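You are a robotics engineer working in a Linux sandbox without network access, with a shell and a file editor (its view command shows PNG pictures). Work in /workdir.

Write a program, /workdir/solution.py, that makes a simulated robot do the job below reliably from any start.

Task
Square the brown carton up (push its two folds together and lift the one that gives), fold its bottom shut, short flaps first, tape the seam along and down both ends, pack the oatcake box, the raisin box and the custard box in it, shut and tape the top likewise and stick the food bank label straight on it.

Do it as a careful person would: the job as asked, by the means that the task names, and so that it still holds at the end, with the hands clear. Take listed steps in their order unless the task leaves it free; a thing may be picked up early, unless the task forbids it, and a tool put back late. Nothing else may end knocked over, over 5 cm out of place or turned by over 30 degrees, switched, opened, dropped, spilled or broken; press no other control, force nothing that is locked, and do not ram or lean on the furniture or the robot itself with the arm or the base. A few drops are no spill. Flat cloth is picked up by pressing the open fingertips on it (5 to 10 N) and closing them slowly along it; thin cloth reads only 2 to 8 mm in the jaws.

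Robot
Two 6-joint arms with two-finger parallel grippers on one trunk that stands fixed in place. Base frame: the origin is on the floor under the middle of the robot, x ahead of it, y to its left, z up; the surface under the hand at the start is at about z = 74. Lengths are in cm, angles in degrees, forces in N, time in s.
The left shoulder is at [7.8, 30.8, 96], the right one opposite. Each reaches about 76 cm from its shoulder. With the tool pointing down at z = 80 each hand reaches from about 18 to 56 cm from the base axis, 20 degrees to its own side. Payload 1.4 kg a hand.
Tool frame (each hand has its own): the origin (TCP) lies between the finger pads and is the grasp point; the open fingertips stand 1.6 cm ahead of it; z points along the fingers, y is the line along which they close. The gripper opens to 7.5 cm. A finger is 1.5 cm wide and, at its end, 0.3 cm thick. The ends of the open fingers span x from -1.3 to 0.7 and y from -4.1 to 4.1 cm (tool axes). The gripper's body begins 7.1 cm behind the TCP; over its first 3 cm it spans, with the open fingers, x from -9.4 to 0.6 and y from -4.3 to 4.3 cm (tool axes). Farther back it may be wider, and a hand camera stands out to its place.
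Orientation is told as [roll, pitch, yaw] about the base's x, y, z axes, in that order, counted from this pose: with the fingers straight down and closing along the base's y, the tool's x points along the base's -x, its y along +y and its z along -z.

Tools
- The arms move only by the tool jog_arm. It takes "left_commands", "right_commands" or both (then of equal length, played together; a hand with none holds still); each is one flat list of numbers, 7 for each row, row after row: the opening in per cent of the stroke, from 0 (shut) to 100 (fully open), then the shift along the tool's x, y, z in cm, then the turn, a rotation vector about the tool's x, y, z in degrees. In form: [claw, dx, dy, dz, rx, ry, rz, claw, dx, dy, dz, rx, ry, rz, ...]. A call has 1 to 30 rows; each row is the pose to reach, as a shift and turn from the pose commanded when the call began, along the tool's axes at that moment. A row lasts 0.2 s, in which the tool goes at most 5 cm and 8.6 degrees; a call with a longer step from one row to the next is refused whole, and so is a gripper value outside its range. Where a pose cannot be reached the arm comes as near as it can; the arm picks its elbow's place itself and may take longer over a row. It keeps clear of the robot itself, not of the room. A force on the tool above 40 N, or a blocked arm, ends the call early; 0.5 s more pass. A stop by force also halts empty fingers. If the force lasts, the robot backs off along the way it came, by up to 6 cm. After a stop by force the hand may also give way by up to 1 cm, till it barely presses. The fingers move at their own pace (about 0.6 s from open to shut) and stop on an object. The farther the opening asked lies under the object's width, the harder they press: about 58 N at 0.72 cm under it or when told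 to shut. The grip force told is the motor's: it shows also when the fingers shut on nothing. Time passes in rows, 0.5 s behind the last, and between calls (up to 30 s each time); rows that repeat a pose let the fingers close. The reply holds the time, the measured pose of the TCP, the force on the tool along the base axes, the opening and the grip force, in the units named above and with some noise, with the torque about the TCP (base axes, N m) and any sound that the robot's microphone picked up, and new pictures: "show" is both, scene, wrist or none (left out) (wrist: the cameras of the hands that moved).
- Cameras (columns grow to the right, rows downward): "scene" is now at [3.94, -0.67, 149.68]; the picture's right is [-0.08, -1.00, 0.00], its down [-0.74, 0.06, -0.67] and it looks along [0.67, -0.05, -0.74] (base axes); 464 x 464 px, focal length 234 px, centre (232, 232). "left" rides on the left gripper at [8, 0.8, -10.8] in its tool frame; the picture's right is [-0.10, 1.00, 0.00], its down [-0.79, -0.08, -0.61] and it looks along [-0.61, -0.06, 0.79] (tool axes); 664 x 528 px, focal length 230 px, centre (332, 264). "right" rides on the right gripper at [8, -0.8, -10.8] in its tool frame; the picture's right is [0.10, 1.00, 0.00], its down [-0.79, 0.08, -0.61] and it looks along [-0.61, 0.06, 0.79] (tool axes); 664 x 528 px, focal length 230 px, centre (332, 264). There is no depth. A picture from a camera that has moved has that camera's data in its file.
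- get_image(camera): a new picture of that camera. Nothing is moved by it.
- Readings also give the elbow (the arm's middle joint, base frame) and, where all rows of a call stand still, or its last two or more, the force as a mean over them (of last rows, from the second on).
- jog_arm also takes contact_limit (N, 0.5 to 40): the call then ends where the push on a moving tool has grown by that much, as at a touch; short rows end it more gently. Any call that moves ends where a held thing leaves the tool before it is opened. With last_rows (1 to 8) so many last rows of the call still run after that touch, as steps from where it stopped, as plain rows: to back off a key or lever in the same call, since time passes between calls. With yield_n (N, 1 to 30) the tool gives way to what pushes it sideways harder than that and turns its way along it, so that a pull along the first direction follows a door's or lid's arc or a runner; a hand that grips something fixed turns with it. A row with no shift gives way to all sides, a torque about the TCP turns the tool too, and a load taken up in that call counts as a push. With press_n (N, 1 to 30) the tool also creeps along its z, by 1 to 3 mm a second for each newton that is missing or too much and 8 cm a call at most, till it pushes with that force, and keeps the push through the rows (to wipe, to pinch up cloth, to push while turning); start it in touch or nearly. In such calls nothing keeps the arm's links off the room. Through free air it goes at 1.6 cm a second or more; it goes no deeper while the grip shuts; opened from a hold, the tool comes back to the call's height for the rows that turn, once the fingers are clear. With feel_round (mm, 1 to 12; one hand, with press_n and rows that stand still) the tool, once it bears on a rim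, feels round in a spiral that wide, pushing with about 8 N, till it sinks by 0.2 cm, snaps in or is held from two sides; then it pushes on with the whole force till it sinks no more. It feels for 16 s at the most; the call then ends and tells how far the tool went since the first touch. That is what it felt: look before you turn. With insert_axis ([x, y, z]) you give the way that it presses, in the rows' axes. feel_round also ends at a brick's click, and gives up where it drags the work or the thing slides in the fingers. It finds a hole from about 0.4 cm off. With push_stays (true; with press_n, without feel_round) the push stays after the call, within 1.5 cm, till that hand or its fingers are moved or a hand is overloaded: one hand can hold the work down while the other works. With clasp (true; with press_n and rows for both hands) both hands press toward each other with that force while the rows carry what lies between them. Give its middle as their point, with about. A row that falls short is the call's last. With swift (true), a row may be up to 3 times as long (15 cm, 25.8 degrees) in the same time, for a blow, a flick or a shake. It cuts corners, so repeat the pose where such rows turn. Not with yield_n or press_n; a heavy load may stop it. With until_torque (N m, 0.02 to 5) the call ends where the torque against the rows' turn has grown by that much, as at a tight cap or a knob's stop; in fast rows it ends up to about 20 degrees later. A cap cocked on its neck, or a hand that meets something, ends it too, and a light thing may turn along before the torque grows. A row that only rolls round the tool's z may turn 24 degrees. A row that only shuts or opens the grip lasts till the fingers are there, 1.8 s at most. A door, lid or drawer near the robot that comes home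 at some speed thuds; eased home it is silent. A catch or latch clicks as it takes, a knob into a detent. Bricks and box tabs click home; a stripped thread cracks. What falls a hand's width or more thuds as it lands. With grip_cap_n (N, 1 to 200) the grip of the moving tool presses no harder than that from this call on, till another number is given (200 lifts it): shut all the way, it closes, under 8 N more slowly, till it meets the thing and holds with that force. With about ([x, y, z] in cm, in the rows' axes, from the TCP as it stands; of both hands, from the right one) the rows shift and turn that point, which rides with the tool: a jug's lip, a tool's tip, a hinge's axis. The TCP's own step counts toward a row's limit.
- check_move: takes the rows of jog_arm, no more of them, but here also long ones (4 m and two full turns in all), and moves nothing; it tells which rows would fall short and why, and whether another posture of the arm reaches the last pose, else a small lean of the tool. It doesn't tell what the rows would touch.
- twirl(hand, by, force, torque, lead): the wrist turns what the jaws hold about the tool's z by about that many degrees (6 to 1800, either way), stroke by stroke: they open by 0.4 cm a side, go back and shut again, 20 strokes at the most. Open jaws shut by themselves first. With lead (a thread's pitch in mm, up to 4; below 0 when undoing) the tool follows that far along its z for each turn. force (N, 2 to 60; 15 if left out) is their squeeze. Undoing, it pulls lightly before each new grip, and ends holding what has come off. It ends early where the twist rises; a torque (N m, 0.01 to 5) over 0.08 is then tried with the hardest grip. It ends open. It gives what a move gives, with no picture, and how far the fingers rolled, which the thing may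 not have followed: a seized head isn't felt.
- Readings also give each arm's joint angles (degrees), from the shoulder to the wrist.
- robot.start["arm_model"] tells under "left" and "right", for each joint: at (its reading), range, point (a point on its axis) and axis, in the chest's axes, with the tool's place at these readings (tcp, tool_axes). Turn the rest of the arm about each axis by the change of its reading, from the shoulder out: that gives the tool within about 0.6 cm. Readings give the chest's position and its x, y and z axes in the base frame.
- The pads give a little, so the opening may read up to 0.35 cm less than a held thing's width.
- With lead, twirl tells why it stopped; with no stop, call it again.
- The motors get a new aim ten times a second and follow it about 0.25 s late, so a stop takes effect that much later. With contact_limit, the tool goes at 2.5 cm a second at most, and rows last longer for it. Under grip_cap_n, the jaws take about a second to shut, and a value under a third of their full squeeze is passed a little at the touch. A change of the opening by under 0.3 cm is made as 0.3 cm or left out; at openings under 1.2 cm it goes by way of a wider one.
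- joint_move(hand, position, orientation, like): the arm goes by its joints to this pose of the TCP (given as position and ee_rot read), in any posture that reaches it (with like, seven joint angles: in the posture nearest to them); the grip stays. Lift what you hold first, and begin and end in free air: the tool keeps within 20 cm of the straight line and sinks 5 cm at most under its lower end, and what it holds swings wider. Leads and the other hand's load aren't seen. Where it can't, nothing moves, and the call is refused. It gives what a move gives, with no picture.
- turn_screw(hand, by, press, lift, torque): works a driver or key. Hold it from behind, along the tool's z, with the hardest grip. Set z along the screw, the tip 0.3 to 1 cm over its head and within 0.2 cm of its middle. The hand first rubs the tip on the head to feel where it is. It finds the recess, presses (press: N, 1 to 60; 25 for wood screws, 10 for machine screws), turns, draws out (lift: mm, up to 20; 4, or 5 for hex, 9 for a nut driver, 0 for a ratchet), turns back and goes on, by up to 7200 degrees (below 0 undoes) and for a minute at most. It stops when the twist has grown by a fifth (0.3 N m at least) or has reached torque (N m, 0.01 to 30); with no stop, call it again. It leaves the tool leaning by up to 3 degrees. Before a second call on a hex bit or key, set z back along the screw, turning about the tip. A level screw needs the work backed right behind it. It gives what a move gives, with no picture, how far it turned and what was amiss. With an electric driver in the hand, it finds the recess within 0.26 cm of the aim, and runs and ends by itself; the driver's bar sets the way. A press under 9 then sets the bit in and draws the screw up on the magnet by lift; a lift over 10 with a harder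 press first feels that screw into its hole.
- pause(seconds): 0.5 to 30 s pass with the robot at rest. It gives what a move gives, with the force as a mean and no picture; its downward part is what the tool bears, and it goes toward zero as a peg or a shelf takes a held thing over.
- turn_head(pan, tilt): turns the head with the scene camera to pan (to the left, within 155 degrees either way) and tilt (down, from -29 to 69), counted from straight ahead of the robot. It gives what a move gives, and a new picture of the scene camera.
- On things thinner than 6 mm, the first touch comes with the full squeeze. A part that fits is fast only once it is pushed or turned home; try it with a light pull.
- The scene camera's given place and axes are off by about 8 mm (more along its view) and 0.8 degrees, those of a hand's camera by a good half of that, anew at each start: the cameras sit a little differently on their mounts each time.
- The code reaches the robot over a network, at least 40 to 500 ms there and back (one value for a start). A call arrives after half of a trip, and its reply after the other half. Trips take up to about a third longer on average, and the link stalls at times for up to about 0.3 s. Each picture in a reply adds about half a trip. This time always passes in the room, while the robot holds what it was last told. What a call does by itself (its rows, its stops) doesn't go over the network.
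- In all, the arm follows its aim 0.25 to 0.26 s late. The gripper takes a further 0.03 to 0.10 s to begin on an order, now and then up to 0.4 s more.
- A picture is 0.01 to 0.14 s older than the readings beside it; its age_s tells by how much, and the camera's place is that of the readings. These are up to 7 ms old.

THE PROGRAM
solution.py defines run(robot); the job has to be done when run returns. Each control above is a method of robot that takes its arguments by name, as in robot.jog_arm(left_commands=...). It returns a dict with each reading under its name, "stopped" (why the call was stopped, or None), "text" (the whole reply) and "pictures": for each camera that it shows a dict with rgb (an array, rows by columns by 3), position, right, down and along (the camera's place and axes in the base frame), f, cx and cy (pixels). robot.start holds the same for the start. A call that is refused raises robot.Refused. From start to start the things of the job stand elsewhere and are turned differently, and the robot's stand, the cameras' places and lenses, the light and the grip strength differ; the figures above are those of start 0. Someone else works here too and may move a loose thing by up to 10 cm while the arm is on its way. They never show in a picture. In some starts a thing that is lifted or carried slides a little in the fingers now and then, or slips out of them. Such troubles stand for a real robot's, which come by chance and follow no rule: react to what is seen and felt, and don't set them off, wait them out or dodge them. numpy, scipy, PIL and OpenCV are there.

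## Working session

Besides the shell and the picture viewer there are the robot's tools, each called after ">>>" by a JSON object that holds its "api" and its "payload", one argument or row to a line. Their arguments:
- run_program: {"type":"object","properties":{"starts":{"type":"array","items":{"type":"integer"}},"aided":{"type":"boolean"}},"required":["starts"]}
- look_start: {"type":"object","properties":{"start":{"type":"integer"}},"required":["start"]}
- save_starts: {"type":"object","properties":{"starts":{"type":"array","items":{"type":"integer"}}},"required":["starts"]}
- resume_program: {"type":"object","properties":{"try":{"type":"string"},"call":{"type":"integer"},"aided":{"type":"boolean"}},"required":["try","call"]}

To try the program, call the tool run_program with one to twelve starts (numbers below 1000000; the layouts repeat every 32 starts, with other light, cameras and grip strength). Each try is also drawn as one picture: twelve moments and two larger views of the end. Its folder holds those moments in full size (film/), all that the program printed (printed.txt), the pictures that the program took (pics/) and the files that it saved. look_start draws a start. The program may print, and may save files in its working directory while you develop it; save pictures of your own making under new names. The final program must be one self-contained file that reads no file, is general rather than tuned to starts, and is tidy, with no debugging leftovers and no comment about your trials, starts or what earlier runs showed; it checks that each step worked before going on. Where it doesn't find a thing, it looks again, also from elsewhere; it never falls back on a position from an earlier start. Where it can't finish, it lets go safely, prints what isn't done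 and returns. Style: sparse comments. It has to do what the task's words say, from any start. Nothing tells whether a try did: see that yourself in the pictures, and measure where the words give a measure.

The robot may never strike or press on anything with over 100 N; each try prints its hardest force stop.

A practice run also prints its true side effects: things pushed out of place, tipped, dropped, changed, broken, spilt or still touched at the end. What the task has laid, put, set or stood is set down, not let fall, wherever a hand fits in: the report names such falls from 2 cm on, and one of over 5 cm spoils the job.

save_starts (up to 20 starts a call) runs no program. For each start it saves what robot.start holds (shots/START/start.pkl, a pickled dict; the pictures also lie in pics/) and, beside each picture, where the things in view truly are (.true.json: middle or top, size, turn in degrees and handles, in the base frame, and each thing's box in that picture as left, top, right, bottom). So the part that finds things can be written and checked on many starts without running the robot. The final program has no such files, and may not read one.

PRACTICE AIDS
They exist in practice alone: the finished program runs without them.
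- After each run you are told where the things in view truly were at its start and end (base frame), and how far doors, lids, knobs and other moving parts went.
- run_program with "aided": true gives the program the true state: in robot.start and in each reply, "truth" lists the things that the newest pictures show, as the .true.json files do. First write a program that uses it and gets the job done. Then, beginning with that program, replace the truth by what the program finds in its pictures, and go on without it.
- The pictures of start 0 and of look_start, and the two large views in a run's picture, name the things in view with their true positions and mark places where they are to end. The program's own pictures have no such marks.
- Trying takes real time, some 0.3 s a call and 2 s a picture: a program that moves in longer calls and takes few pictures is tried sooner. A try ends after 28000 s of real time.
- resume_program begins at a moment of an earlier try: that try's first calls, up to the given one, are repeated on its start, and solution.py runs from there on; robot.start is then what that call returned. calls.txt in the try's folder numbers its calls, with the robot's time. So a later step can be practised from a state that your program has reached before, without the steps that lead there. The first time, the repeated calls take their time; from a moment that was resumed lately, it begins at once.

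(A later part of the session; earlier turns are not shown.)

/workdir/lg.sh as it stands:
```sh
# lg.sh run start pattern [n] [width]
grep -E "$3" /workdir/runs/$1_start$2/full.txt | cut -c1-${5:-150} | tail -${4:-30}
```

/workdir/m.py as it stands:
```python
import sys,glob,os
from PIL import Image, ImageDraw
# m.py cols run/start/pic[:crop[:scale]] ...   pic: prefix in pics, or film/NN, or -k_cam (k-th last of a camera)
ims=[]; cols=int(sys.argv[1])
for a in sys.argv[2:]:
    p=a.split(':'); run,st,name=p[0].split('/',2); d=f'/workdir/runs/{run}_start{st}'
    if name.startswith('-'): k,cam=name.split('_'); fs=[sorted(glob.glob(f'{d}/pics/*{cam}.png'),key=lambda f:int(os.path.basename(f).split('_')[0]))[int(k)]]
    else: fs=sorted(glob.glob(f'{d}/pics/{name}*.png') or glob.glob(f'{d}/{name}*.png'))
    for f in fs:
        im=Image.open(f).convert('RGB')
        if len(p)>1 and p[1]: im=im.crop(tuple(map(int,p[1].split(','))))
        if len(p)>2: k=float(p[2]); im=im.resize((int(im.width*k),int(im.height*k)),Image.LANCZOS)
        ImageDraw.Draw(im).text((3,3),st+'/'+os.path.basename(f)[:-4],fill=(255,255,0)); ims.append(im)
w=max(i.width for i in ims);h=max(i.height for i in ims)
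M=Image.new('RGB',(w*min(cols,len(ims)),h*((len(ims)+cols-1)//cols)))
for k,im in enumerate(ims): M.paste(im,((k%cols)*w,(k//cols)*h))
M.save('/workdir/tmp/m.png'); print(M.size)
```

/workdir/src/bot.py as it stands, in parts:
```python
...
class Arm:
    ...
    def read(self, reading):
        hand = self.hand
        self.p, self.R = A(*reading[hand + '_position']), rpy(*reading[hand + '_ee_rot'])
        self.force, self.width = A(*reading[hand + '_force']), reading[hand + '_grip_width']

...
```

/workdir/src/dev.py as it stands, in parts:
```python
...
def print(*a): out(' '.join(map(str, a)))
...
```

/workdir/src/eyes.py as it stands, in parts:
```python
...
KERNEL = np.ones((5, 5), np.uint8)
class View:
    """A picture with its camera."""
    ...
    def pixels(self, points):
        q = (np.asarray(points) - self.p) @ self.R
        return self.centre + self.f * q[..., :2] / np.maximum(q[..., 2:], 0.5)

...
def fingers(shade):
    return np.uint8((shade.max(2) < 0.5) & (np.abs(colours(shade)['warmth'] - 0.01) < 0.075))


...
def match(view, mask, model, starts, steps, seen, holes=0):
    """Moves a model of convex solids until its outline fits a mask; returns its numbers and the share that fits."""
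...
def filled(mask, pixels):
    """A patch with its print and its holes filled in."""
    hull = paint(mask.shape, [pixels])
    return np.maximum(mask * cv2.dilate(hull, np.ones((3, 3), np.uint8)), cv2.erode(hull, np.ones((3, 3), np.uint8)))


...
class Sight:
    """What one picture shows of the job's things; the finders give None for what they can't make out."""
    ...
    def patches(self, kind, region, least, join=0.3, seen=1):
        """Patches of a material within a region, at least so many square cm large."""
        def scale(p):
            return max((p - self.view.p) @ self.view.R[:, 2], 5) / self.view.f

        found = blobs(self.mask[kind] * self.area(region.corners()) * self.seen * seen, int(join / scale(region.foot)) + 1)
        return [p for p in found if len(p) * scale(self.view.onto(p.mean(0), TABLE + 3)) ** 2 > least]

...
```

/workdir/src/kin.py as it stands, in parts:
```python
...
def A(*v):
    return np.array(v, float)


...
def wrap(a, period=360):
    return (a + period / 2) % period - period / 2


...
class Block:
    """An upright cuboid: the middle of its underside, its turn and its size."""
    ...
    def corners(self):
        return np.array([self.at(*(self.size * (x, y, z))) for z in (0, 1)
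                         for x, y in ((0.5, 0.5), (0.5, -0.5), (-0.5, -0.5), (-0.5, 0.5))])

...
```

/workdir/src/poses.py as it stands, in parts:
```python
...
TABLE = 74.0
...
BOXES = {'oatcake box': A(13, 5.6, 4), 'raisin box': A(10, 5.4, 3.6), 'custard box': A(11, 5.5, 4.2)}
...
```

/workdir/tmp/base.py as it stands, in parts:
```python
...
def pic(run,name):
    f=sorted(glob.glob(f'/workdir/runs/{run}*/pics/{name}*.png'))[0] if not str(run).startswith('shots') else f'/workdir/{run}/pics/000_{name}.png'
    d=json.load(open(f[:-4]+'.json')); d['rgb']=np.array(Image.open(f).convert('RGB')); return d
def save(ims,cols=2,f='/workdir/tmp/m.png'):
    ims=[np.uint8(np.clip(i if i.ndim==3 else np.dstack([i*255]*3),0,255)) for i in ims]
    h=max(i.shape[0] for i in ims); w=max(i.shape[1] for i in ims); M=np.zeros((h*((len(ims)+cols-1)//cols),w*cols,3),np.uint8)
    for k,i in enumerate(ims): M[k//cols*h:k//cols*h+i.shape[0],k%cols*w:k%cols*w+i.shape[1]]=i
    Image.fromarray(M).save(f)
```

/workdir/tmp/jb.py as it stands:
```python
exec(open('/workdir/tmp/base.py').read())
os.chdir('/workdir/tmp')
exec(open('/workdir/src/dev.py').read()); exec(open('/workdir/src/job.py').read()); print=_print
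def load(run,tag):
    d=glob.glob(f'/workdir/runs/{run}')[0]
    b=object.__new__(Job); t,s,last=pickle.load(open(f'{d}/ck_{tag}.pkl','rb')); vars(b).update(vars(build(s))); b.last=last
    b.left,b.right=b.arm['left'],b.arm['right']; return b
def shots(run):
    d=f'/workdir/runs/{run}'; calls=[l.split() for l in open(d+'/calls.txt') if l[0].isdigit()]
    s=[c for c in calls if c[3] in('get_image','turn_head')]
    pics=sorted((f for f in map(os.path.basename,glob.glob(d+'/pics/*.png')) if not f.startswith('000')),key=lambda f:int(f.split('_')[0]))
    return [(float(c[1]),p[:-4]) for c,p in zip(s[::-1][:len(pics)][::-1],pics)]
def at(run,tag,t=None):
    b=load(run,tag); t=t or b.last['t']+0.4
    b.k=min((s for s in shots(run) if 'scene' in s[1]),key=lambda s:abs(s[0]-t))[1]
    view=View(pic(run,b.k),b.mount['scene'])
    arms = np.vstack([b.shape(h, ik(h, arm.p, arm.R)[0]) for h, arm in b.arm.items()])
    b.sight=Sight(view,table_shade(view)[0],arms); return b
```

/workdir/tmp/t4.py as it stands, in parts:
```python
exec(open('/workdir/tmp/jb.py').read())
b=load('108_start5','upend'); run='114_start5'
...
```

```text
truly, parts that move: brown carton left bottom flap turns from 90 (shut) to 0 (open) degrees: 0 at the start, 0 to 160.7 on the way, 89.7 at the end; brown carton front bottom flap turns from 90 (shut) to 0 (open) degrees: 0 at the start, -4.6 to 90.5 on the way, 90 at the end; brown carton left wall turns from 90 (shut) to 0 (open) degrees: 2 at the start, 2 to 135 on the way, 87.4 at the end; brown carton back bottom flap turns from 90 (shut) to 0 (open) degrees: 0 at the start, -8.3 to 90.5 on the way, 90 at the end; brown carton left top flap turns from 90 (shut) to 0 (open) degrees: 0 at the start, -0.3 to 96.8 on the way, 89.9 at the end; brown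 carton back wall turns from 90 (shut) to 0 (open) degrees: 178 at the start, 45 to 178 on the way, 92.6 at the end; brown carton front top flap turns from 90 (shut) to 0 (open) degrees: 0 at the start, -2.6 to 90.3 on the way, 90.1 at the end; brown carton back top flap turns from 90 (shut) to 0 (open) degrees: 0 at the start, -7.8 to 90.3 on the way, 90.2 at the end
  ! t46 stopped in row 1 (left hand): the held thing left the tool; the commanded pose is now the measured one
clear_table: an arm was stopped on its way
  ! t722 stopped in row 1 (left hand): the held thing left the tool; the commanded pose is now the measured one
pack: an arm was stopped on its way
END stow 1333.5

start 12: the program ran to its end; ended at 619 s after 344 calls; force stops 0; side effects: none; picture: runs/119_start12/film.png
truly, at the start (base frame, cm): brown carton middle [42.0, -17.5, 74.2], turned -90.0 degrees; oatcake box middle [30.9, 6.3, 76.0], turned -97.0 degrees; brown carton inside top [37.5, -17.5, 81.8], turned -90.0 degrees; raisin box middle [39.3, 7.3, 75.8], turned -88.0 degrees; custard box middle [48.8, 7.8, 76.1], turned -112.0 degrees; food bank label middle [64.0, -5.0, 81.5], turned -90.0 degrees; brown carton left bottom flap middle [33.5, -14.0, 74.8], turned to 0.0 degrees (shut 90.0, open 0.0); brown carton front bottom flap middle [33.1, -17.5, 74.2], turned to 0.0 degrees (shut 90.0, open 0.0); brown carton left wall middle [42.0, -14.0, 74.8], turned to 2.0 degrees (shut 90.0, open 0.0); brown carton back bottom flap middle [33.1, -32.5, 75.1], turned to 0.0 degrees (shut 90.0, open 0.0); brown carton back wall middle [42.0, -32.5, 75.1], turned to 178.0 degrees (shut 90.0, open 0.0); brown carton left top flap middle [50.5, -14.0, 74.8],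 turned to 0.0 degrees (shut 90.0, open 0.0); brown carton front top flap middle [50.9, -17.5, 74.2], turned to 0.0 degrees (shut 90.0, open 0.0); brown carton back top flap middle [50.9, -32.5, 75.1], turned to 0.0 degrees (shut 90.0, open 0.0); label feeder middle [66.6, -5.0, 77.7], turned -90.0 degrees; red tape gun middle [48.4, -54.6, 76.9], turned 10.0 degrees
truly, at the end (base frame, cm): brown carton middle [31.0, -5.0, 86.6], turned -84.0 degrees; oatcake box middle [45.4, 36.6, 76.0], turned -93.0 degrees; brown carton inside top [38.6, -4.3, 91.1], turned -84.0 degrees; brown carton left bottom flap middle [37.8, 2.9, 90.9], turned to 96.9 degrees (shut 90.0, open 0.0); brown carton left wall middle [37.6, 6.7, 86.6], turned to 88.3 degrees (shut 90.0, open 0.0); brown carton front bottom flap middle [34.0, -4.7, 94.0], turned to 53.0 degrees (shut 90.0, open 0.0); brown carton left top flap middle [37.6, 6.7, 78.2], turned to -0.0 degrees (shut 90.0, open 0.0); brown carton back top flap middle [46.1, -4.0, 77.8], turned to 3.7 degrees (shut 90.0, open 0.0); brown carton front top flap middle [31.0, -5.0, 77.8], turned to 0.8 degrees (shut 90.0, open 0.0); brown carton right top flap middle [39.7, -15.6, 78.2], turned to 0.0 degrees (shut 90.0, open 0.0); red tape gun middle [47.2, -54.4, 76.9], turned 26.0 degrees; label feeder middle [66.6, -5.0, 77.7], turned -90.0 degrees
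truly, parts that move: brown carton left bottom flap turns from 90 (shut) to 0 (open) degrees: 0 at the start, 0 to 161.9 on the way, 96.9 at the end; brown carton front bottom flap turns from 90 (shut) to 0 (open) degrees: 0 at the start, -3.4 to 90.5 on the way, 53 at the end; brown carton left wall turns from 90 (shut) to 0 (open) degrees: 2 at the start, 2 to 135 on the way, 88.3 at the end; brown carton back bottom flap turns from 90 (shut) to 0 (open) degrees: 0 at the start, -9 to 90.5 on the way, 53.3 at the end; brown carton back wall turns from 90 (shut) to 0 (open) degrees: 178 at the start, 45 to 178 on the way, 91.7 at the end; brown carton left top flap turns from 90 (shut) to 0 (open) degrees: 0 at the start, 0 to 0 on the way, -0 at the end; brown carton front top flap turns from 90 (shut) to 0 (open) degrees: 0 at the start, -6 to 4.9 on the way, 0.8 at the end; brown carton back top flap turns from 90 (shut) to 0 (open) degrees: 0 at the start, -0.5 to 15.1 on the way, 3.7 at the end
  ! t522 right hand out of reach, approached as far as the arm can: row 1 (row 1: the arm can't take that pose from this posture; short by 0.0 cm and 3.0 degrees)
tape_end: the tape does not cover the seam and the end
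tape_end: the carton has moved
tape_end: the carton has moved
tape_end: the carton has moved
TROUBLE tape1 the carton has moved 615.4
END tape1 615.4

start 17: the program ran to its end; ended at 1582 s after 869 calls; force stops 0; side effects: none; picture: runs/119_start17/film.png
truly, at the start (base frame, cm): brown carton middle [32.6, -13.0, 74.2], turned -89.0 degrees; oatcake box middle [25.5, 7.2, 76.0], turned -102.0 degrees; brown carton inside top [28.1, -13.1, 81.8], turned -89.0 degrees; raisin box middle [37.7, 6.2, 75.8], turned -94.0 degrees; custard box middle [53.7, 10.7, 76.1], turned 171.0 degrees; food bank label middle [54.4, -7.9, 81.5], turned -88.0 degrees; brown carton left wall middle [32.5, -9.5, 74.8], turned to 2.0 degrees (shut 90.0, open 0.0); brown carton left bottom flap middle [24.0, -9.6, 74.8], turned to 0.0 degrees (shut 90.0, open 0.0); brown carton front bottom flap middle [23.7, -13.1, 74.2], turned to 0.0 degrees (shut 90.0, open 0.0); brown carton back wall middle [32.8, -28.0, 75.1], turned to 178.0 degrees (shut 90.0, open 0.0); brown carton back bottom flap middle [24.0, -28.1, 75.1], turned to 0.0 degrees (shut 90.0, open 0.0); brown carton left top flap middle [41.0, -9.3, 74.8], turned to 0.0 degrees (shut 90.0, open 0.0); brown carton front top flap middle [41.5, -12.8, 74.2], turned to 0.0 degrees (shut 90.0, open 0.0); brown carton back top flap middle [41.7, -27.8, 75.1], turned to 0.0 degrees (shut 90.0, open 0.0); label feeder middle [57.0, -7.8, 77.7], turned -88.0 degrees
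truly, at the end (base frame, cm): brown carton middle [47.5, 0.1, 79.2], turned -88.0 degrees; oatcake box middle [43.5, 1.7, 76.7], turned 94.0 degrees; raisin box middle [36.2, 0.3, 76.5], turned 93.0 degrees; custard box middle [39.6, 0.8, 80.7], turned 4.0 degrees; food bank label middle [42.0, -0.4, 84.6], turned 5.0 degrees; red tape gun middle [41.8, -54.9, 76.9], turned 15.0 degrees
truly, parts that move: brown carton left wall turns from 90 (shut) to 0 (open) degrees: 2 at the start, 2 to 135 on the way, 87.4 at the end; brown carton left bottom flap turns from 90 (shut) to 0 (open) degrees: 0 at the start, 0 to 161.5 on the way, 89.7 at the end; brown carton front bottom flap turns from 90 (shut) to 0 (open) degrees: 0 at the start, -5.2 to 90.5 on the way, 90 at the end; brown carton back wall turns from 90 (shut) to 0 (open) degrees: 178 at the start, 45 to 178 on the way, 92.6 at the end; brown carton back bottom flap turns from 90 (shut) to 0 (open) degrees: 0 at the start, -5.6 to 90.6 on the way, 90 at the end; brown carton left top flap turns from 90 (shut) to 0 (open) degrees: 0 at the start, 0 to 96.9 on the way, 90 at the end; brown carton front top flap turns from 90 (shut) to 0 (open) degrees: 0 at the start, -3.5 to 90.3 on the way, 90.3 at the end; brown carton back top flap turns from 90 (shut) to 0 (open) degrees: 0 at the start, -4 to 90.4 on the way, 89.9 at the end
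  ! t432 heard: thud
  ! t432 stopped in row 25 (right hand): the held thing left the tool; the commanded pose is now the measured one
tape_end: an arm was stopped on its way
  ! t1196 heard: thud
  ! t1196 stopped in row 25 (right hand): the held thing left the tool; the commanded pose is now the measured one
tape_end: an arm was stopped on its way
tape_end: the tape does not cover the seam and the end
stick_label: the label is not in the hand
END stow 1578.5

start 20: the program ran to its end; ended at 1256 s after 686 calls; force stops 0; side effects: none; picture: runs/119_start20/film.png
truly, at the start (base frame, cm): brown carton middle [44.6, -2.4, 74.2], turned -70.0 degrees; oatcake box middle [31.5, 18.4, 76.0], turned -85.0 degrees; brown carton inside top [40.4, -3.9, 81.8], turned -70.0 degrees; raisin box middle [48.0, 25.7, 75.8], turned -84.0 degrees; custard box middle [62.6, 20.6, 76.1], turned 7.0 degrees; food bank label middle [63.3, 5.1, 81.5], turned -59.0 degrees; brown carton front bottom flap middle [36.3, -5.4, 74.2], turned to 0.0 degrees (shut 90.0, open 0.0); brown carton left bottom flap middle [35.4, -2.0, 74.8], turned to 0.0 degrees (shut 90.0, open 0.0); brown carton back bottom flap middle [41.3, -19.5, 75.1], turned to 0.0 degrees (shut 90.0, open 0.0); brown carton left wall middle [43.4, 0.9, 74.8], turned to 2.0 degrees (shut 90.0, open 0.0); brown carton back wall middle [49.7, -16.5, 75.1], turned to 178.0 degrees (shut 90.0, open 0.0); brown carton left top flap middle [51.4, 3.8, 74.8], turned to 0.0 degrees (shut 90.0, open 0.0); brown carton front top flap middle [53.0, 0.7, 74.2], turned to 0.0 degrees (shut 90.0, open 0.0); brown carton back top flap middle [58.1, -13.4, 75.1], turned to 0.0 degrees (shut 90.0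, open 0.0); label feeder middle [65.6, 6.5, 77.7], turned -59.0 degrees; red tape gun middle [49.1, -41.6, 76.9], turned -8.0 degrees
truly, at the end (base frame, cm): brown carton middle [41.6, -0.8, 79.2], turned -92.0 degrees; oatcake box middle [38.0, 1.9, 76.7], turned -92.0 degrees; raisin box middle [30.4, 0.6, 76.4], turned 88.0 degrees; custard box middle [33.8, 0.9, 80.7], turned 175.0 degrees; food bank label middle [63.3, 5.1, 81.5], turned -59.0 degrees; brown carton right top flap middle [33.6, -8.3, 83.5], turned to 96.8 degrees (shut 90.0, open 0.0); brown carton back top flap middle [30.0, -1.1, 84.3], turned to 90.0 degrees (shut 90.0, open 0.0); brown carton front top flap middle [37.8, -0.7, 84.3], turned to 90.1 degrees (shut 90.0, open 0.0); brown carton right wall middle [33.6, -12.1, 79.2], turned to 87.6 degrees (shut 90.0, open 0.0); brown carton back wall middle [26.2, -1.0, 79.2], turned to 92.4 degrees (shut 90.0, open 0.0); brown carton left top flap middle [34.3, 6.5, 83.9], turned to 89.7 degrees (shut 90.0, open 0.0); brown carton right bottom flap middle [33.6, -8.3, 74.5], turned to 89.7 degrees (shut 90.0, open 0.0); brown carton back bottom flap middle [30.0, -1.1, 74.2], turned to 90.0 degrees (shut 90.0, open 0.0); brown carton left wall middle [34.2, 10.3, 79.2], turned to 87.6 degrees (shut 90.0, open 0.0); brown carton left bottom flap middle [34.3, 6.5, 74.5], turned to 89.7 degrees (shut 90.0, open 0.0); red tape gun middle [47.4, -43.4, 76.9], turned 31.0 degrees
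truly, parts that move: brown carton front bottom flap turns from 90 (shut) to 0 (open) degrees: 0 at the start, -2.1 to 90.5 on the way, 90 at the end; brown carton left bottom flap turns from 90 (shut) to 0 (open) degrees: 0 at the start, 0 to 162.8 on the way, 89.7 at the end; brown carton back bottom flap turns from 90 (shut) to 0 (open) degrees: 0 at the start, -6.5 to 90.4 on the way, 90 at the end; brown carton left wall turns from 90 (shut) to 0 (open) degrees: 2 at the start, 2 to 135 on the way, 87.6 at the end; brown carton back wall turns from 90 (shut) to 0 (open) degrees: 178 at the start, 45 to 178 on the way, 92.4 at the end; brown carton left top flap turns from 90 (shut) to 0 (open) degrees: 0 at the start, -0.1 to 96.7 on the way, 89.7 at the end; brown carton front top flap turns from 90 (shut) to 0 (open) degrees: 0 at the start, -1.4 to 90.4 on the way, 90.1 at the end; brown carton back top flap turns from 90 (shut) to 0 (open) degrees: 0 at the start, -3.5 to 90.3 on the way, 90 at the end
clear_table: the raisin box has moved
clear_table: a finger came down on the custard box
stick_label: the label has moved
stick_label: the label is not in the hand
stick_label: the label has moved
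stick_label: the label is not in the hand
TROUBLE label the label is not in the hand 1252.4
END label 1252.4

start 22: the program ran to its end; ended at 1284 s after 653 calls; force stops 0; side effects: none; picture: runs/119_start22/film.png
truly, at the start (base frame, cm): brown carton middle [47.8, -13.4, 74.2], turned -80.0 degrees; oatcake box middle [30.9, 8.1, 76.0], turned -90.0 degrees; brown carton inside top [43.4, -14.2, 81.8], turned -80.0 degrees; raisin box middle [39.5, 11.1, 75.8], turned -74.0 degrees; custard box middle [50.5, 16.2, 76.1], turned 100.0 degrees; food bank label middle [60.3, 7.9, 81.5], turned -98.0 degrees; brown carton front bottom flap middle [39.1, -14.9, 74.2], turned to 0.0 degrees (shut 90.0, open 0.0); brown carton left bottom flap middle [38.9, -11.4, 74.8], turned to 0.0 degrees (shut 90.0, open 0.0); brown carton back bottom flap middle [41.7, -29.7, 75.1], turned to 0.0 degrees (shut 90.0, open 0.0); brown carton left wall middle [47.2, -9.9, 74.8], turned to 2.0 degrees (shut 90.0, open 0.0); brown carton back wall middle [50.4, -28.2, 75.1], turned to 178.0 degrees (shut 90.0, open 0.0); brown carton left top flap middle [55.6, -8.5, 74.8], turned to 0.0 degrees (shut 90.0, open 0.0); brown carton front top flap middle [56.6, -11.9, 74.2], turned to 0.0 degrees (shut 90.0, open 0.0); brown carton back top flap middle [59.2, -26.6, 75.1], turned to 0.0 degrees (shut 90.0, open 0.0); label feeder middle [62.9, 7.6, 77.7], turned -98.0 degrees; red tape gun middle [48.8, -49.7, 76.9], turned 3.0 degrees
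truly, at the end (base frame, cm): brown carton middle [45.8, -1.1, 86.6], turned 93.0 degrees; oatcake box middle [32.3, 31.6, 76.0], turned -1.0 degrees; red tape gun middle [36.2, -29.5, 76.9], turned 83.0 degrees; brown carton left wall middle [38.7, -12.4, 86.6], turned to 87.4 degrees (shut 90.0, open 0.0)
truly, parts that move: brown carton front bottom flap turns from 90 (shut) to 0 (open) degrees: 0 at the start, -2.6 to 90.4 on the way, 90.2 at the end; brown carton left bottom flap turns from 90 (shut) to 0 (open) degrees: 0 at the start, 0 to 158.1 on the way, 93.5 at the end; brown carton back bottom flap turns from 90 (shut) to 0 (open) degrees: 0 at the start, -7.8 to 90.5 on the way, 90.5 at the end; brown carton left wall turns from 90 (shut) to 0 (open) degrees: 2 at the start, 2 to 135 on the way, 87.4 at the end; brown carton back wall turns from 90 (shut) to 0 (open) degrees: 178 at the start, 45 to 178 on the way, 92.6 at the end; brown carton left top flap turns from 90 (shut) to 0 (open) degrees: 0 at the start, -0.1 to 0 on the way, -0 at the end; brown carton front top flap turns from 90 (shut) to 0 (open) degrees: 0 at the start, -5.3 to 4.4 on the way, -0.9 at the end; brown carton back top flap turns from 90 (shut) to 0 (open) degrees: 0 at the start, -0.1 to 16.7 on the way, 6.3 at the end
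fold_long: a long flap still stands
tape_end: the tape does not cover the seam and the end
  ! t1081 heard: thud
  ! t1081 stopped in row 1 (right hand): the held thing left the tool; the commanded pose is now the measured one
tape_end: an arm was stopped on its way
tape_end: the tape does not cover the seam and the end
tape_end: the tape does not cover the seam and the end
TROUBLE tape2 the tape does not cover the seam and the end 1278.8
END tape2 1278.8

start 25: the program ran to its end; ended at 1624 s after 757 calls; force stops 0; side effects: none; picture: runs/119_start25/film.png
truly, at the start (base frame, cm): brown carton middle [34.1, -6.2, 74.2], turned -88.0 degrees; oatcake box middle [24.9, 30.9, 76.0], turned -91.0 degrees; brown carton inside top [29.7, -6.4, 81.8], turned -88.0 degrees; raisin box middle [32.0, 16.7, 75.8], turned 126.0 degrees; custard box middle [48.7, 24.4, 76.1], turned -117.0 degrees; food bank label middle [57.3, 0.2, 81.5], turned -92.0 degrees; brown carton left wall middle [34.0, -2.7, 74.8], turned to 2.0 degrees (shut 90.0, open 0.0); brown carton front bottom flap middle [25.3, -6.5, 74.2], turned to 0.0 degrees (shut 90.0, open 0.0); brown carton back wall middle [34.6, -21.2, 75.1], turned to 178.0 degrees (shut 90.0, open 0.0); brown carton left bottom flap middle [25.5, -3.0, 74.8], turned to 0.0 degrees (shut 90.0, open 0.0); brown carton back bottom flap middle [25.7, -21.5, 75.1], turned to 0.0 degrees (shut 90.0, open 0.0); brown carton front top flap middle [43.0, -6.0, 74.2], turned to 0.0 degrees (shut 90.0, open 0.0); brown carton left top flap middle [42.5, -2.5, 74.8], turned to 0.0 degrees (shut 90.0, open 0.0); brown carton back top flap middle [43.5, -20.9, 75.1], turned to 0.0 degrees (shut 90.0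, open 0.0); label feeder middle [59.9, 0.1, 77.7], turned -92.0 degrees; red tape gun middle [41.3, -41.1, 76.9], turned 25.0 degrees
truly, at the end (base frame, cm): brown carton middle [47.9, -0.9, 79.2], turned -91.0 degrees; food bank label middle [41.5, -1.5, 84.5], turned -179.0 degrees; red tape gun middle [41.0, -42.9, 76.9], turned 23.0 degrees
truly, parts that move: brown carton left wall turns from 90 (shut) to 0 (open) degrees: 2 at the start, 2 to 135 on the way, 87.4 at the end; brown carton front bottom flap turns from 90 (shut) to 0 (open) degrees: 0 at the start, -4.8 to 90.6 on the way, 90 at the end; brown carton back wall turns from 90 (shut) to 0 (open) degrees: 178 at the start, 45 to 178 on the way, 92.6 at the end; brown carton left bottom flap turns from 90 (shut) to 0 (open) degrees: 0 at the start, 0 to 163.9 on the way, 89.7 at the end; brown carton back bottom flap turns from 90 (shut) to 0 (open) degrees: 0 at the start, -9 to 90.5 on the way, 90 at the end; brown carton front top flap turns from 90 (shut) to 0 (open) degrees: 0 at the start, -1.9 to 90.4 on the way, 90.2 at the end; brown carton left top flap turns from 90 (shut) to 0 (open) degrees: 0 at the start, 0 to 97.5 on the way, 89.9 at the end; brown carton back top flap turns from 90 (shut) to 0 (open) degrees: 0 at the start, -4.4 to 90.3 on the way, 90.2 at the end
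tape_end: the tape does not cover the seam and the end
END stow 1619.3

start 26: the program ran to its end; ended at 1639 s after 870 calls; force stops 0; side effects: none; picture: runs/119_start26/film.png
truly, at the start (base frame, cm): brown carton middle [53.4, -18.8, 74.2], turned -93.0 degrees; oatcake box middle [40.5, 10.1, 76.0], turned -100.0 degrees; brown carton inside top [48.9, -18.6, 81.8], turned -93.0 degrees; raisin box middle [50.5, 3.6, 75.8], turned 97.0 degrees; custard box middle [62.2, 10.8, 76.1], turned 155.0 degrees; food bank label middle [71.4, -15.1, 81.5], turned -88.0 degrees; brown carton left bottom flap middle [45.1, -14.9, 74.8], turned to 0.0 degrees (shut 90.0, open 0.0); brown carton front bottom flap middle [44.5, -18.4, 74.2], turned to 0.0 degrees (shut 90.0, open 0.0); brown carton back bottom flap middle [43.7, -33.3, 75.1], turned to 0.0 degrees (shut 90.0, open 0.0); brown carton left wall middle [53.5, -15.3, 74.8], turned to 2.0 degrees (shut 90.0, open 0.0); brown carton back wall middle [52.6, -33.8, 75.1], turned to 178.0 degrees (shut 90.0, open 0.0); brown carton left top flap middle [62.0, -15.7, 74.8], turned to 0.0 degrees (shut 90.0, open 0.0); brown carton front top flap middle [62.2, -19.3, 74.2], turned to 0.0 degrees (shut 90.0, open 0.0)
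truly, at the end (base frame, cm): brown carton middle [49.1, 0.0, 79.2], turned -88.0 degrees; oatcake box middle [45.4, 1.5, 76.7], turned -84.0 degrees; raisin box middle [38.1, 0.2, 76.5], turned -88.0 degrees; custard box middle [42.9, 0.6, 80.8], turned 4.0 degrees; food bank label middle [43.7, 0.8, 84.5], turned 4.0 degrees
truly, parts that move: brown carton left bottom flap turns from 90 (shut) to 0 (open) degrees: 0 at the start, 0 to 160.4 on the way, 89.7 at the end; brown carton front bottom flap turns from 90 (shut) to 0 (open) degrees: 0 at the start, -3.3 to 90.5 on the way, 90 at the end; brown carton back bottom flap turns from 90 (shut) to 0 (open) degrees: 0 at the start, -2.5 to 90.5 on the way, 90 at the end; brown carton left wall turns from 90 (shut) to 0 (open) degrees: 2 at the start, 2 to 135 on the way, 87.4 at the end; brown carton back wall turns from 90 (shut) to 0 (open) degrees: 178 at the start, 45 to 178 on the way, 92.6 at the end; brown carton left top flap turns from 90 (shut) to 0 (open) degrees: 0 at the start, 0 to 97 on the way, 90 at the end; brown carton front top flap turns from 90 (shut) to 0 (open) degrees: 0 at the start, -6 to 90.3 on the way, 90.3 at the end; brown carton back top flap turns from 90 (shut) to 0 (open) degrees: 0 at the start, -6.7 to 90.3 on the way, 90.1 at the end
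tape_end: the carton does not come into place
  ! t1019 stopped in row 3 (left hand): the held thing left the tool; the commanded pose is now the measured one
pack: an arm was stopped
END stow 1634.9

start 29: the program ran to its end; ended at 1266 s after 661 calls; force stops 0; side effects: none; picture: runs/119_start29/film.png
truly, at the start (base frame, cm): brown carton middle [44.9, -2.4, 74.2], turned -99.0 degrees; oatcake box middle [30.9, 18.7, 76.0], turned 97.0 degrees; brown carton inside top [40.5, -1.6, 81.8], turned -99.0 degrees; raisin box middle [41.6, 17.9, 75.8], turned -70.0 degrees; custard box middle [52.7, 25.6, 76.1], turned 123.0 degrees; food bank label middle [66.4, 20.6, 81.5], turned -111.0 degrees; brown carton back bottom flap middle [33.7, -15.7, 75.1], turned to 0.0 degrees (shut 90.0, open 0.0); brown carton front bottom flap middle [36.2, -0.9, 74.2], turned to 0.0 degrees (shut 90.0, open 0.0); brown carton left bottom flap middle [37.1, 2.5, 74.8], turned to 0.0 degrees (shut 90.0, open 0.0); brown carton back wall middle [42.5, -17.2, 75.1], turned to 178.0 degrees (shut 90.0, open 0.0); brown carton left wall middle [45.5, 1.1, 74.8], turned to 2.0 degrees (shut 90.0, open 0.0); brown carton back top flap middle [51.2, -18.6, 75.1], turned to 0.0 degrees (shut 90.0, open 0.0); brown carton front top flap middle [53.7, -3.8, 74.2], turned to 0.0 degrees (shut 90.0, open 0.0); brown carton left top flap middle [53.9, -0.3, 74.8], turned to 0.0 degrees (shut 90.0, open 0.0); label feeder middle [68.8, 19.7, 77.7], turned -111.0 degrees; red tape gun middle [45.9, -41.5, 76.9], turned 28.0 degrees
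truly, at the end (base frame, cm): brown carton middle [35.4, 0.9, 86.6], turned -108.0 degrees; raisin box middle [44.3, 55.6, 75.8], turned 1.0 degrees; custard box middle [30.9, 55.4, 76.1], turned 179.0 degrees; food bank label middle [66.4, 20.6, 81.5], turned -111.0 degrees; brown carton front bottom flap middle [35.6, 0.9, 95.5], turned to 1.5 degrees (shut 90.0, open 0.0); brown carton back bottom flap middle [47.3, -2.4, 93.9], turned to 53.6 degrees (shut 90.0, open 0.0); brown carton right bottom flap middle [40.4, -8.2, 90.7], turned to 99.3 degrees (shut 90.0, open 0.0); brown carton right wall middle [39.4, -11.9, 86.6], turned to 91.7 degrees (shut 90.0, open 0.0); brown carton left bottom flap middle [45.2, 5.8, 90.9], turned to 95.5 degrees (shut 90.0, open 0.0); brown carton back wall middle [50.2, -3.4, 86.6], turned to 88.3 degrees (shut 90.0, open 0.0); brown carton left wall middle [46.3, 9.4, 86.6], turned to 91.7 degrees (shut 90.0, open 0.0); brown carton right top flap middle [39.3, -11.8, 78.1], turned to 1.3 degrees (shut 90.0, open 0.0); brown carton front top flap middle [35.5, 0.9, 77.8], turned to 1.5 degrees (shut 90.0, open 0.0); brown carton left top flap middle [46.3, 9.4, 78.1], turned to -0.2 degrees (shut 90.0, open 0.0)
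truly, parts that move: brown carton back bottom flap turns from 90 (shut) to 0 (open) degrees: 0 at the start, -10.9 to 90.9 on the way, 53.6 at the end; brown carton front bottom flap turns from 90 (shut) to 0 (open) degrees: 0 at the start, -3.2 to 13.8 on the way, 1.5 at the end; brown carton left bottom flap turns from 90 (shut) to 0 (open) degrees: 0 at the start, 0 to 157.4 on the way, 95.5 at the end; brown carton back wall turns from 90 (shut) to 0 (open) degrees: 178 at the start, 45 to 178 on the way, 88.3 at the end; brown carton left wall turns from 90 (shut) to 0 (open) degrees: 2 at the start, 2 to 135 on the way, 91.7 at the end; brown carton back top flap turns from 90 (shut) to 0 (open) degrees: 0 at the start, 0 to 19 on the way, 7.7 at the end; brown carton front top flap turns from 90 (shut) to 0 (open) degrees: 0 at the start, -10.2 to 5.7 on the way, 1.5 at the end; brown carton left top flap turns from 90 (shut) to 0 (open) degrees: 0 at the start, -0.2 to 0 on the way, -0.2 at the end
  ! t227 stopped in row 7 (right hand): the held thing left the tool; the commanded pose is now the measured one
fold_long: a flap does not follow the finger
fold_long: a long flap still stands
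fold_long: a long flap still stands
fold_long: a long flap still stands
TROUBLE long1 a long flap still stands 1261.7
END long1 1261.7

start 30: the program ran to its end; ended at 919 s after 518 calls; force stops 0; side effects: raisin box was let fall 2 cm into its place; picture: runs/119_start30/film.png
truly, at the start (base frame, cm): brown carton middle [52.0, -12.5, 74.2], turned -90.0 degrees; oatcake box middle [40.5, 19.0, 76.0], turned -124.0 degrees; brown carton inside top [47.5, -12.5, 81.8], turned -90.0 degrees; raisin box middle [53.2, 8.1, 75.8], turned -132.0 degrees; custard box middle [68.5, 13.4, 76.1], turned 50.0 degrees; food bank label middle [74.0, 0.0, 81.5], turned -90.0 degrees; brown carton left bottom flap middle [43.5, -9.0, 74.8], turned to 0.0 degrees (shut 90.0, open 0.0); brown carton front bottom flap middle [43.1, -12.5, 74.2], turned to 0.0 degrees (shut 90.0, open 0.0); brown carton back bottom flap middle [43.1, -27.5, 75.1], turned to 0.0 degrees (shut 90.0, open 0.0); brown carton left wall middle [52.0, -9.0, 74.8], turned to 2.0 degrees (shut 90.0, open 0.0); brown carton back wall middle [52.0, -27.5, 75.1], turned to 178.0 degrees (shut 90.0, open 0.0); brown carton left top flap middle [60.5, -9.0, 74.8], turned to 0.0 degrees (shut 90.0, open 0.0); brown carton front top flap middle [60.9, -12.5, 74.2], turned to 0.0 degrees (shut 90.0, open 0.0); brown carton back top flap middle [60.9, -27.5, 75.1], turned to 0.0 degrees (shut 90.0, open 0.0)
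truly, at the end (base frame, cm): custard box middle [67.8, 21.6, 76.1], turned 46.0 degrees; food bank label middle [74.0, 0.0, 81.5], turned -90.0 degrees; label feeder middle [76.6, 0.0, 77.7], turned -90.0 degrees; brown carton back wall middle [49.8, 1.2, 79.2], turned to 91.5 degrees (shut 90.0, open 0.0); brown carton right wall middle [41.4, 11.7, 79.2], turned to 88.5 degrees (shut 90.0, open 0.0)
truly, parts that move: brown carton left bottom flap turns from 90 (shut) to 0 (open) degrees: 0 at the start, 0 to 160.9 on the way, 89.9 at the end; brown carton front bottom flap turns from 90 (shut) to 0 (open) degrees: 0 at the start, -2.3 to 90.7 on the way, 90.2 at the end; brown carton back bottom flap turns from 90 (shut) to 0 (open) degrees: 0 at the start, -4.3 to 90.5 on the way, 90.2 at the end; brown carton left wall turns from 90 (shut) to 0 (open) degrees: 2 at the start, 2 to 135 on the way, 88.5 at the end; brown carton back wall turns from 90 (shut) to 0 (open) degrees: 178 at the start, 45 to 178 on the way, 91.5 at the end; brown carton left top flap turns from 90 (shut) to 0 (open) degrees: 0 at the start, -0.3 to 2.1 on the way, 1.4 at the end; brown carton front top flap turns from 90 (shut) to 0 (open) degrees: 0 at the start, -2 to 7 on the way, 0.9 at the end; brown carton back top flap turns from 90 (shut) to 0 (open) degrees: 0 at the start, -3.1 to 7.6 on the way, 1.2 at the end
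pack: a finger came down on the custard box
pack: a finger came down on the custard box
pack: missed the custard box
pack: the custard box has moved
TROUBLE pack3 the custard box has moved 916.1
END pack3 916.1
```

```bash
cd /workdir; cat runs/119_start4/full.txt | cut -c1-170; ./lg.sh 119 30 'survey|unmoved|box' 22 170; ./lg.sh 119 20 'unmoved.*box|finger came' 12 120; python3 m.py 4 119/4/-1_left 119/4/-3_scene:100,100,400,340:2.2 119/30/-1_left 119/30/-4_left
```

```text
[survey t4] oat[39.6 10.5]61 rai[50.9 4.9]-80 cus[63.2 7.7]-37 gun[48.7 -64.7]8 fee[71.4 -10.4]26 
[carton t4] [42.1 -25.4] 6.40 h1.3 a6 fit0.99 
== begin 4.1
[survey t4] oat[39.6 10.4]61 rai[50.9 4.9]-80 cus[63.1 7.7]-37 gun[48.7 -64.7]8 fee[71.4 -10.4]26 
[carton t4] [42.1 -25.4] 6.40 h1.3 a6 fit0.99 
[unmoved t10] oat[39.7, 10.4, 76.0] y-120 t0 [0.5 -1.2] 0.50 Le[0. 0. -0.] lw=2
[box t18] oat[39.7, 10.4, 76.0] y-121 t1 5.63 Le[-0.4 -0. -0.1] lw=2
[survey t28] rai[50.8 4.9]-80 cus[63.1 7.7]-37 gun[48.7 -64.7]8 fee[71.4 -10.3]27 oat[31.9 31.5]87 
[carton t28] [42. -25.4] 6.40 h1.3 a6 fit0.99 
[unmoved t34] cus[63.1, 7.4, 76.1] y-34 t0 [0.7 -1.8] 13.00 Le[-0.2 0.  0.5] lw=2
clear_table: the custard box has moved
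[survey t41] rai[50.8 4.9]-79 cus[63.  7.8]-37 gun[48.7 -64.8]8 fee[71.4 -10.4]26 oat[31.9 31.5]87 
[carton t41] [42.1 -25.4] 6.40 h1.3 a6 fit0.99 
[unmoved t47] cus[63.1, 7.4, 76.1] y-34 t0 [0.9 -1.4] 16.00 Le[-0.7 -0.4 -0. ] lw=2
clear_table: the custard box has moved
[survey t54] rai[50.8 4.9]-78 cus[63.1 7.8]-37 gun[48.8 -64.7]8 fee[71.5 -10.3]27 oat[31.9 31.6]87 
[carton t54] [42.1 -25.4] 6.40 h1.3 a6 fit0.99 
[unmoved t60] cus[63.1, 7.4, 76.1] y-34 t0 [0.9 -1.8] 14.90 Le[-0.1 -0.1 0.5] lw=2
clear_table: the custard box has moved
[survey t67] rai[50.8 5. ]-80 cus[63.1 7.8]-37 gun[48.7 -64.7]8 fee[71.4 -10.4]26 oat[31.9 31.6]87 
[carton t67] [42.1 -25.5] 6.40 h1.3 a6 fit0.99 
[unmoved t73] cus[63.1, 7.4, 76.1] y-34 t0 [0.9 -1.2] 25.00 Le[0.1 -0.2 0.3] lw=2
clear_table: the custard box has moved
TROUBLE clear the custard box has moved 75.6
END clear 75.6
[survey t774] cus[69. 13.8]56 fee[75.2 0.1]-1 rai[46. 43.5]89 gun[51.5 -56.4]35 
[unmoved t779] rai[46.2, 43.5, 75.8] y-91 t0 [0.3 -0.3] -2.00 Le[-0.1 -0.1 0.1] rbf=92
[box t785] rai[46.2, 43.5, 75.8] y-91 t0 5.38 Le[0.1 -0.  0.2] rbf=92
[unmoved t793] carton [0.4 0.2] 2.90 0.98 Le[-0.  0.  0.1] lw=89 rbf=92
[survey t813] cus[69. 13.9]58 fee[75.1 0.2]0 gun[51.6 -56.3]34 
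[unmoved t819] carton [0.2 -0.1] -0.40 1.00 Le[0.3 -0.1 0.4] Re[0.2 0. 0.5] lw=88
[survey t831] cus[68.3 13.5]52 fee[75.  0.1]-1 gun[51.6 -56.4]35 
[unmoved t836] carton [0. 0.] -1.10 0.99 Le[0.1 0.1 -0.2] Re[-0. -0. -0.] lw=88
[survey t849] cus[69.1 13.8]59 fee[75.1 0.1]-1 gun[51.7 -56.5]35 
[unmoved t856] cus[68.5, 13.4, 76.1] y50 t0 [-0.9 -0.4] -8.50 Le[0.3 0. 0.5] lw=88
pack: a finger came down on the custard box
[survey t868] cus[68.7 13.6]56 fee[75.1 0.1]-1 gun[51.5 -56.5]35 
[unmoved t874] cus[68.5, 13.4, 76.1] y50 t0 [-0.5 -0.2] -5.50 Le[0.1 -0.3 0.5] lw=88
pack: a finger came down on the custard box
[survey t885] cus[68.6 13.6]56 fee[75.  0.1]-0 gun[51.5 -56.5]35 
[unmoved t891] cus[68.5, 13.4, 76.1] y50 t0 [-0.4 -0.1] -5.00 Le[0.2 -0.2 0.7] lw=88
[box t899] cus[68.4, 13.6, 76.1] y50 t0 6.41 Le[-0.  0.4 0.2] lw=88
pack: missed the custard box
[survey t906] cus[68.2 14.1]52 fee[75.  0.1]-0 gun[51.6 -56.4]34 
[unmoved t914] cus[67.8, 21.6, 76.1] y46 t0 [-0.4 7.3] -7.00 Le[0.2 -0.  0.5] lw=88
pack: the custard box has moved
TROUBLE pack3 the custard box has moved 916.1
clear_table: a finger came down on the custard box
(2656, 528)
```

View /workdir/tmp/m.png

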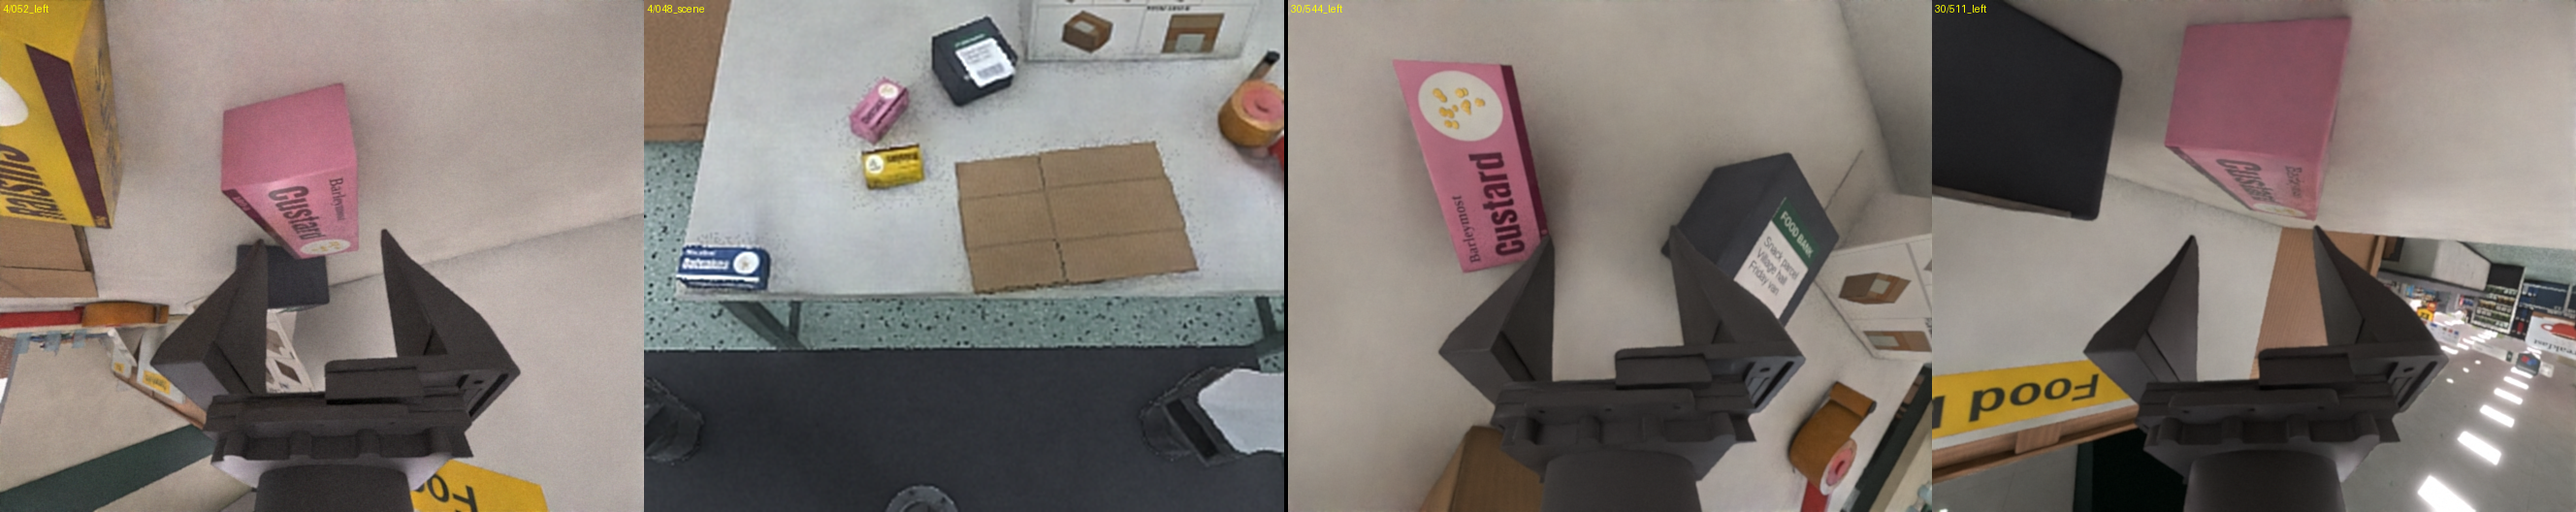

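```bash
cd /workdir && cat > tmp/t8.py <<'E'
exec(open('/workdir/tmp/jb.py').read())
import re as RE
ims=[]
def events(run):
    S=[s for s in shots(run) if 'left' in s[1]]
    for l in open(f'/workdir/runs/{run}/full.txt'):
        m=RE.match(r'\[unmoved t(\d+)\] (oat|rai|cus)\[(.*?)\] y(-?\d+)',l)
        if m:
            k=min(S,key=lambda s:abs(s[0]-int(m[1])))
            if abs(k[0]-int(m[1]))<1.5: yield k[1],next(n for n in BOXES if n[:3]==m[2]),A(*eval(m[3])),int(m[4])
for run in sys.argv[1:]:
  b=load(run,'begin')
  for k,name,c,yaw in events(run):
    v=View(pic(run+'/../'+run,k),b.mount['left']); s=Sight(v,b.white['left'])
    if v.p[2]>90 : continue
    s.seen=1-cv2.dilate(cv2.medianBlur(fingers(s.shade),15),KERNEL)*np.uint8(np.arange(528)[:,None]>225)
    px=s.patches(name,Block((*c[:2],74),0,(24,24,4)),10,2)[0]; mask=filled(s.mask[name],px)
    o=f'{run} {k} {name[:3]} camz {v.p[2]-74:.1f} '; im=v.rgb.copy()
    def m4(x,y,yaw,z=0,p=0): 
        B=Block((x,y,TABLE+z),yaw,BOXES[name]-A(0.2,0.2,0)); return [B.corners()]
    for n,col in ((3,(255,0,0)),(4,(0,255,0))):
        starts=[(*c[:2],yaw+d,0)[:n] for d in (-12,3,15)]
        r,fit=match(v,mask,m4,starts,(0.6,0.6,8,0.5)[:n],s.seen)
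        o+=f'| {r[:2]-c[:2]} {wrap(r[2]-yaw,180):5.1f} {r[3:]} {fit:.3f}'
        cv2.polylines(im,[cv2.convexHull(np.int32(v.pixels(m4(*r)[0])))],True,col,1)
    print(o); ims.append(im[:330,130:530])
save(ims[:12],4)
E
python3 tmp/t8.py 119_start4 119_start30 119_start20 119_start1 119_start26
```

```text
119_start4 028_left cus camz 10.3 | [ 0.9 -1.7]   8.0 [] 0.810| [ 0.  -0.6]   1.0 [1.5] 0.958
119_start4 036_left cus camz 9.8 | [ 1.1 -1.2]  11.0 [] 0.790| [ 0.  -0.4]   1.0 [1.4] 0.959
119_start4 044_left cus camz 10.1 | [ 0.9 -1.5]   9.0 [] 0.801| [ 0.1 -0.4]   2.0 [1.5] 0.957
119_start4 052_left cus camz 10.0 | [ 1.1 -0.9]  20.0 [] 0.780| [0.3 0.2]  12.0 [1.7] 0.920
119_start30 416_left oat camz 15.8 | [ 0.3 -0.2]  -2.0 [] 0.921| [0.3 0. ]  -2.0 [-0.6] 0.955
119_start30 469_left rai camz 15.4 | [ 0.1 -0.1]  -1.0 [] 0.925| [0.1 0. ]  -1.0 [-0.6] 0.959
119_start30 511_left cus camz 6.9 | [-0.1  0.2]  -0.0 [] 0.939| [0.2 0.4]   0.5 [-0.4] 0.948
119_start30 522_left cus camz 6.7 | [-0.2  0.2]  -0.5 [] 0.921| [0.2 0.4]   0.0 [-0.5] 0.942
119_start30 532_left cus camz 9.0 | [-0.1  0.2]  -0.5 [] 0.945| [0.2 0.4]   1.0 [-0.5] 0.957
119_start20 033_left cus camz 12.6 | [ 0.3 -0.5]   3.5 [] 0.918| [ 0.  -0.5]   3.0 [0.6] 0.976
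119_start20 047_left cus camz 12.8 | [ 0.3 -0.5]   2.0 [] 0.919| [-0.  -0.5]   3.0 [0.6] 0.973
119_start20 419_left rai camz 15.8 | [0.  0.8]   3.5 [] 0.954| [0.  0.8]   4.0 [0.1] 0.951
119_start1 047_left cus camz 8.3 | [ 0.8 -1.3]  -1.4 [] 0.826| [-0.  -0.6]  -1.0 [1.] 0.967
119_start1 395_left oat camz 15.9 | [-0.1 -0.1]  -3.5 [] 0.959| [-0.1 -0.1]  -3.5 [0.1] 0.961
119_start1 419_left rai camz 15.6 | [ 0.4 -0.3]  -1.0 [] 0.952| [ 0.4 -0.4]  -1.0 [-0.2] 0.953
119_start26 009_left cus camz 11.0 | [ 0.9 -0.6]  -2.0 [] 0.887| [ 0.4 -0.5]  -2.0 [0.7] 0.972
119_start26 047_left rai camz 14.3 | [ 0.2 -1.1]  -4.0 [] 0.943| [ 0.2 -1. ]  -3.5 [0.2] 0.949
119_start26 593_left rai camz 15.4 | [0.4 0.1]  -2.6 [] 0.956| [0.4 0.1]  -2.5 [-0.1] 0.960
```

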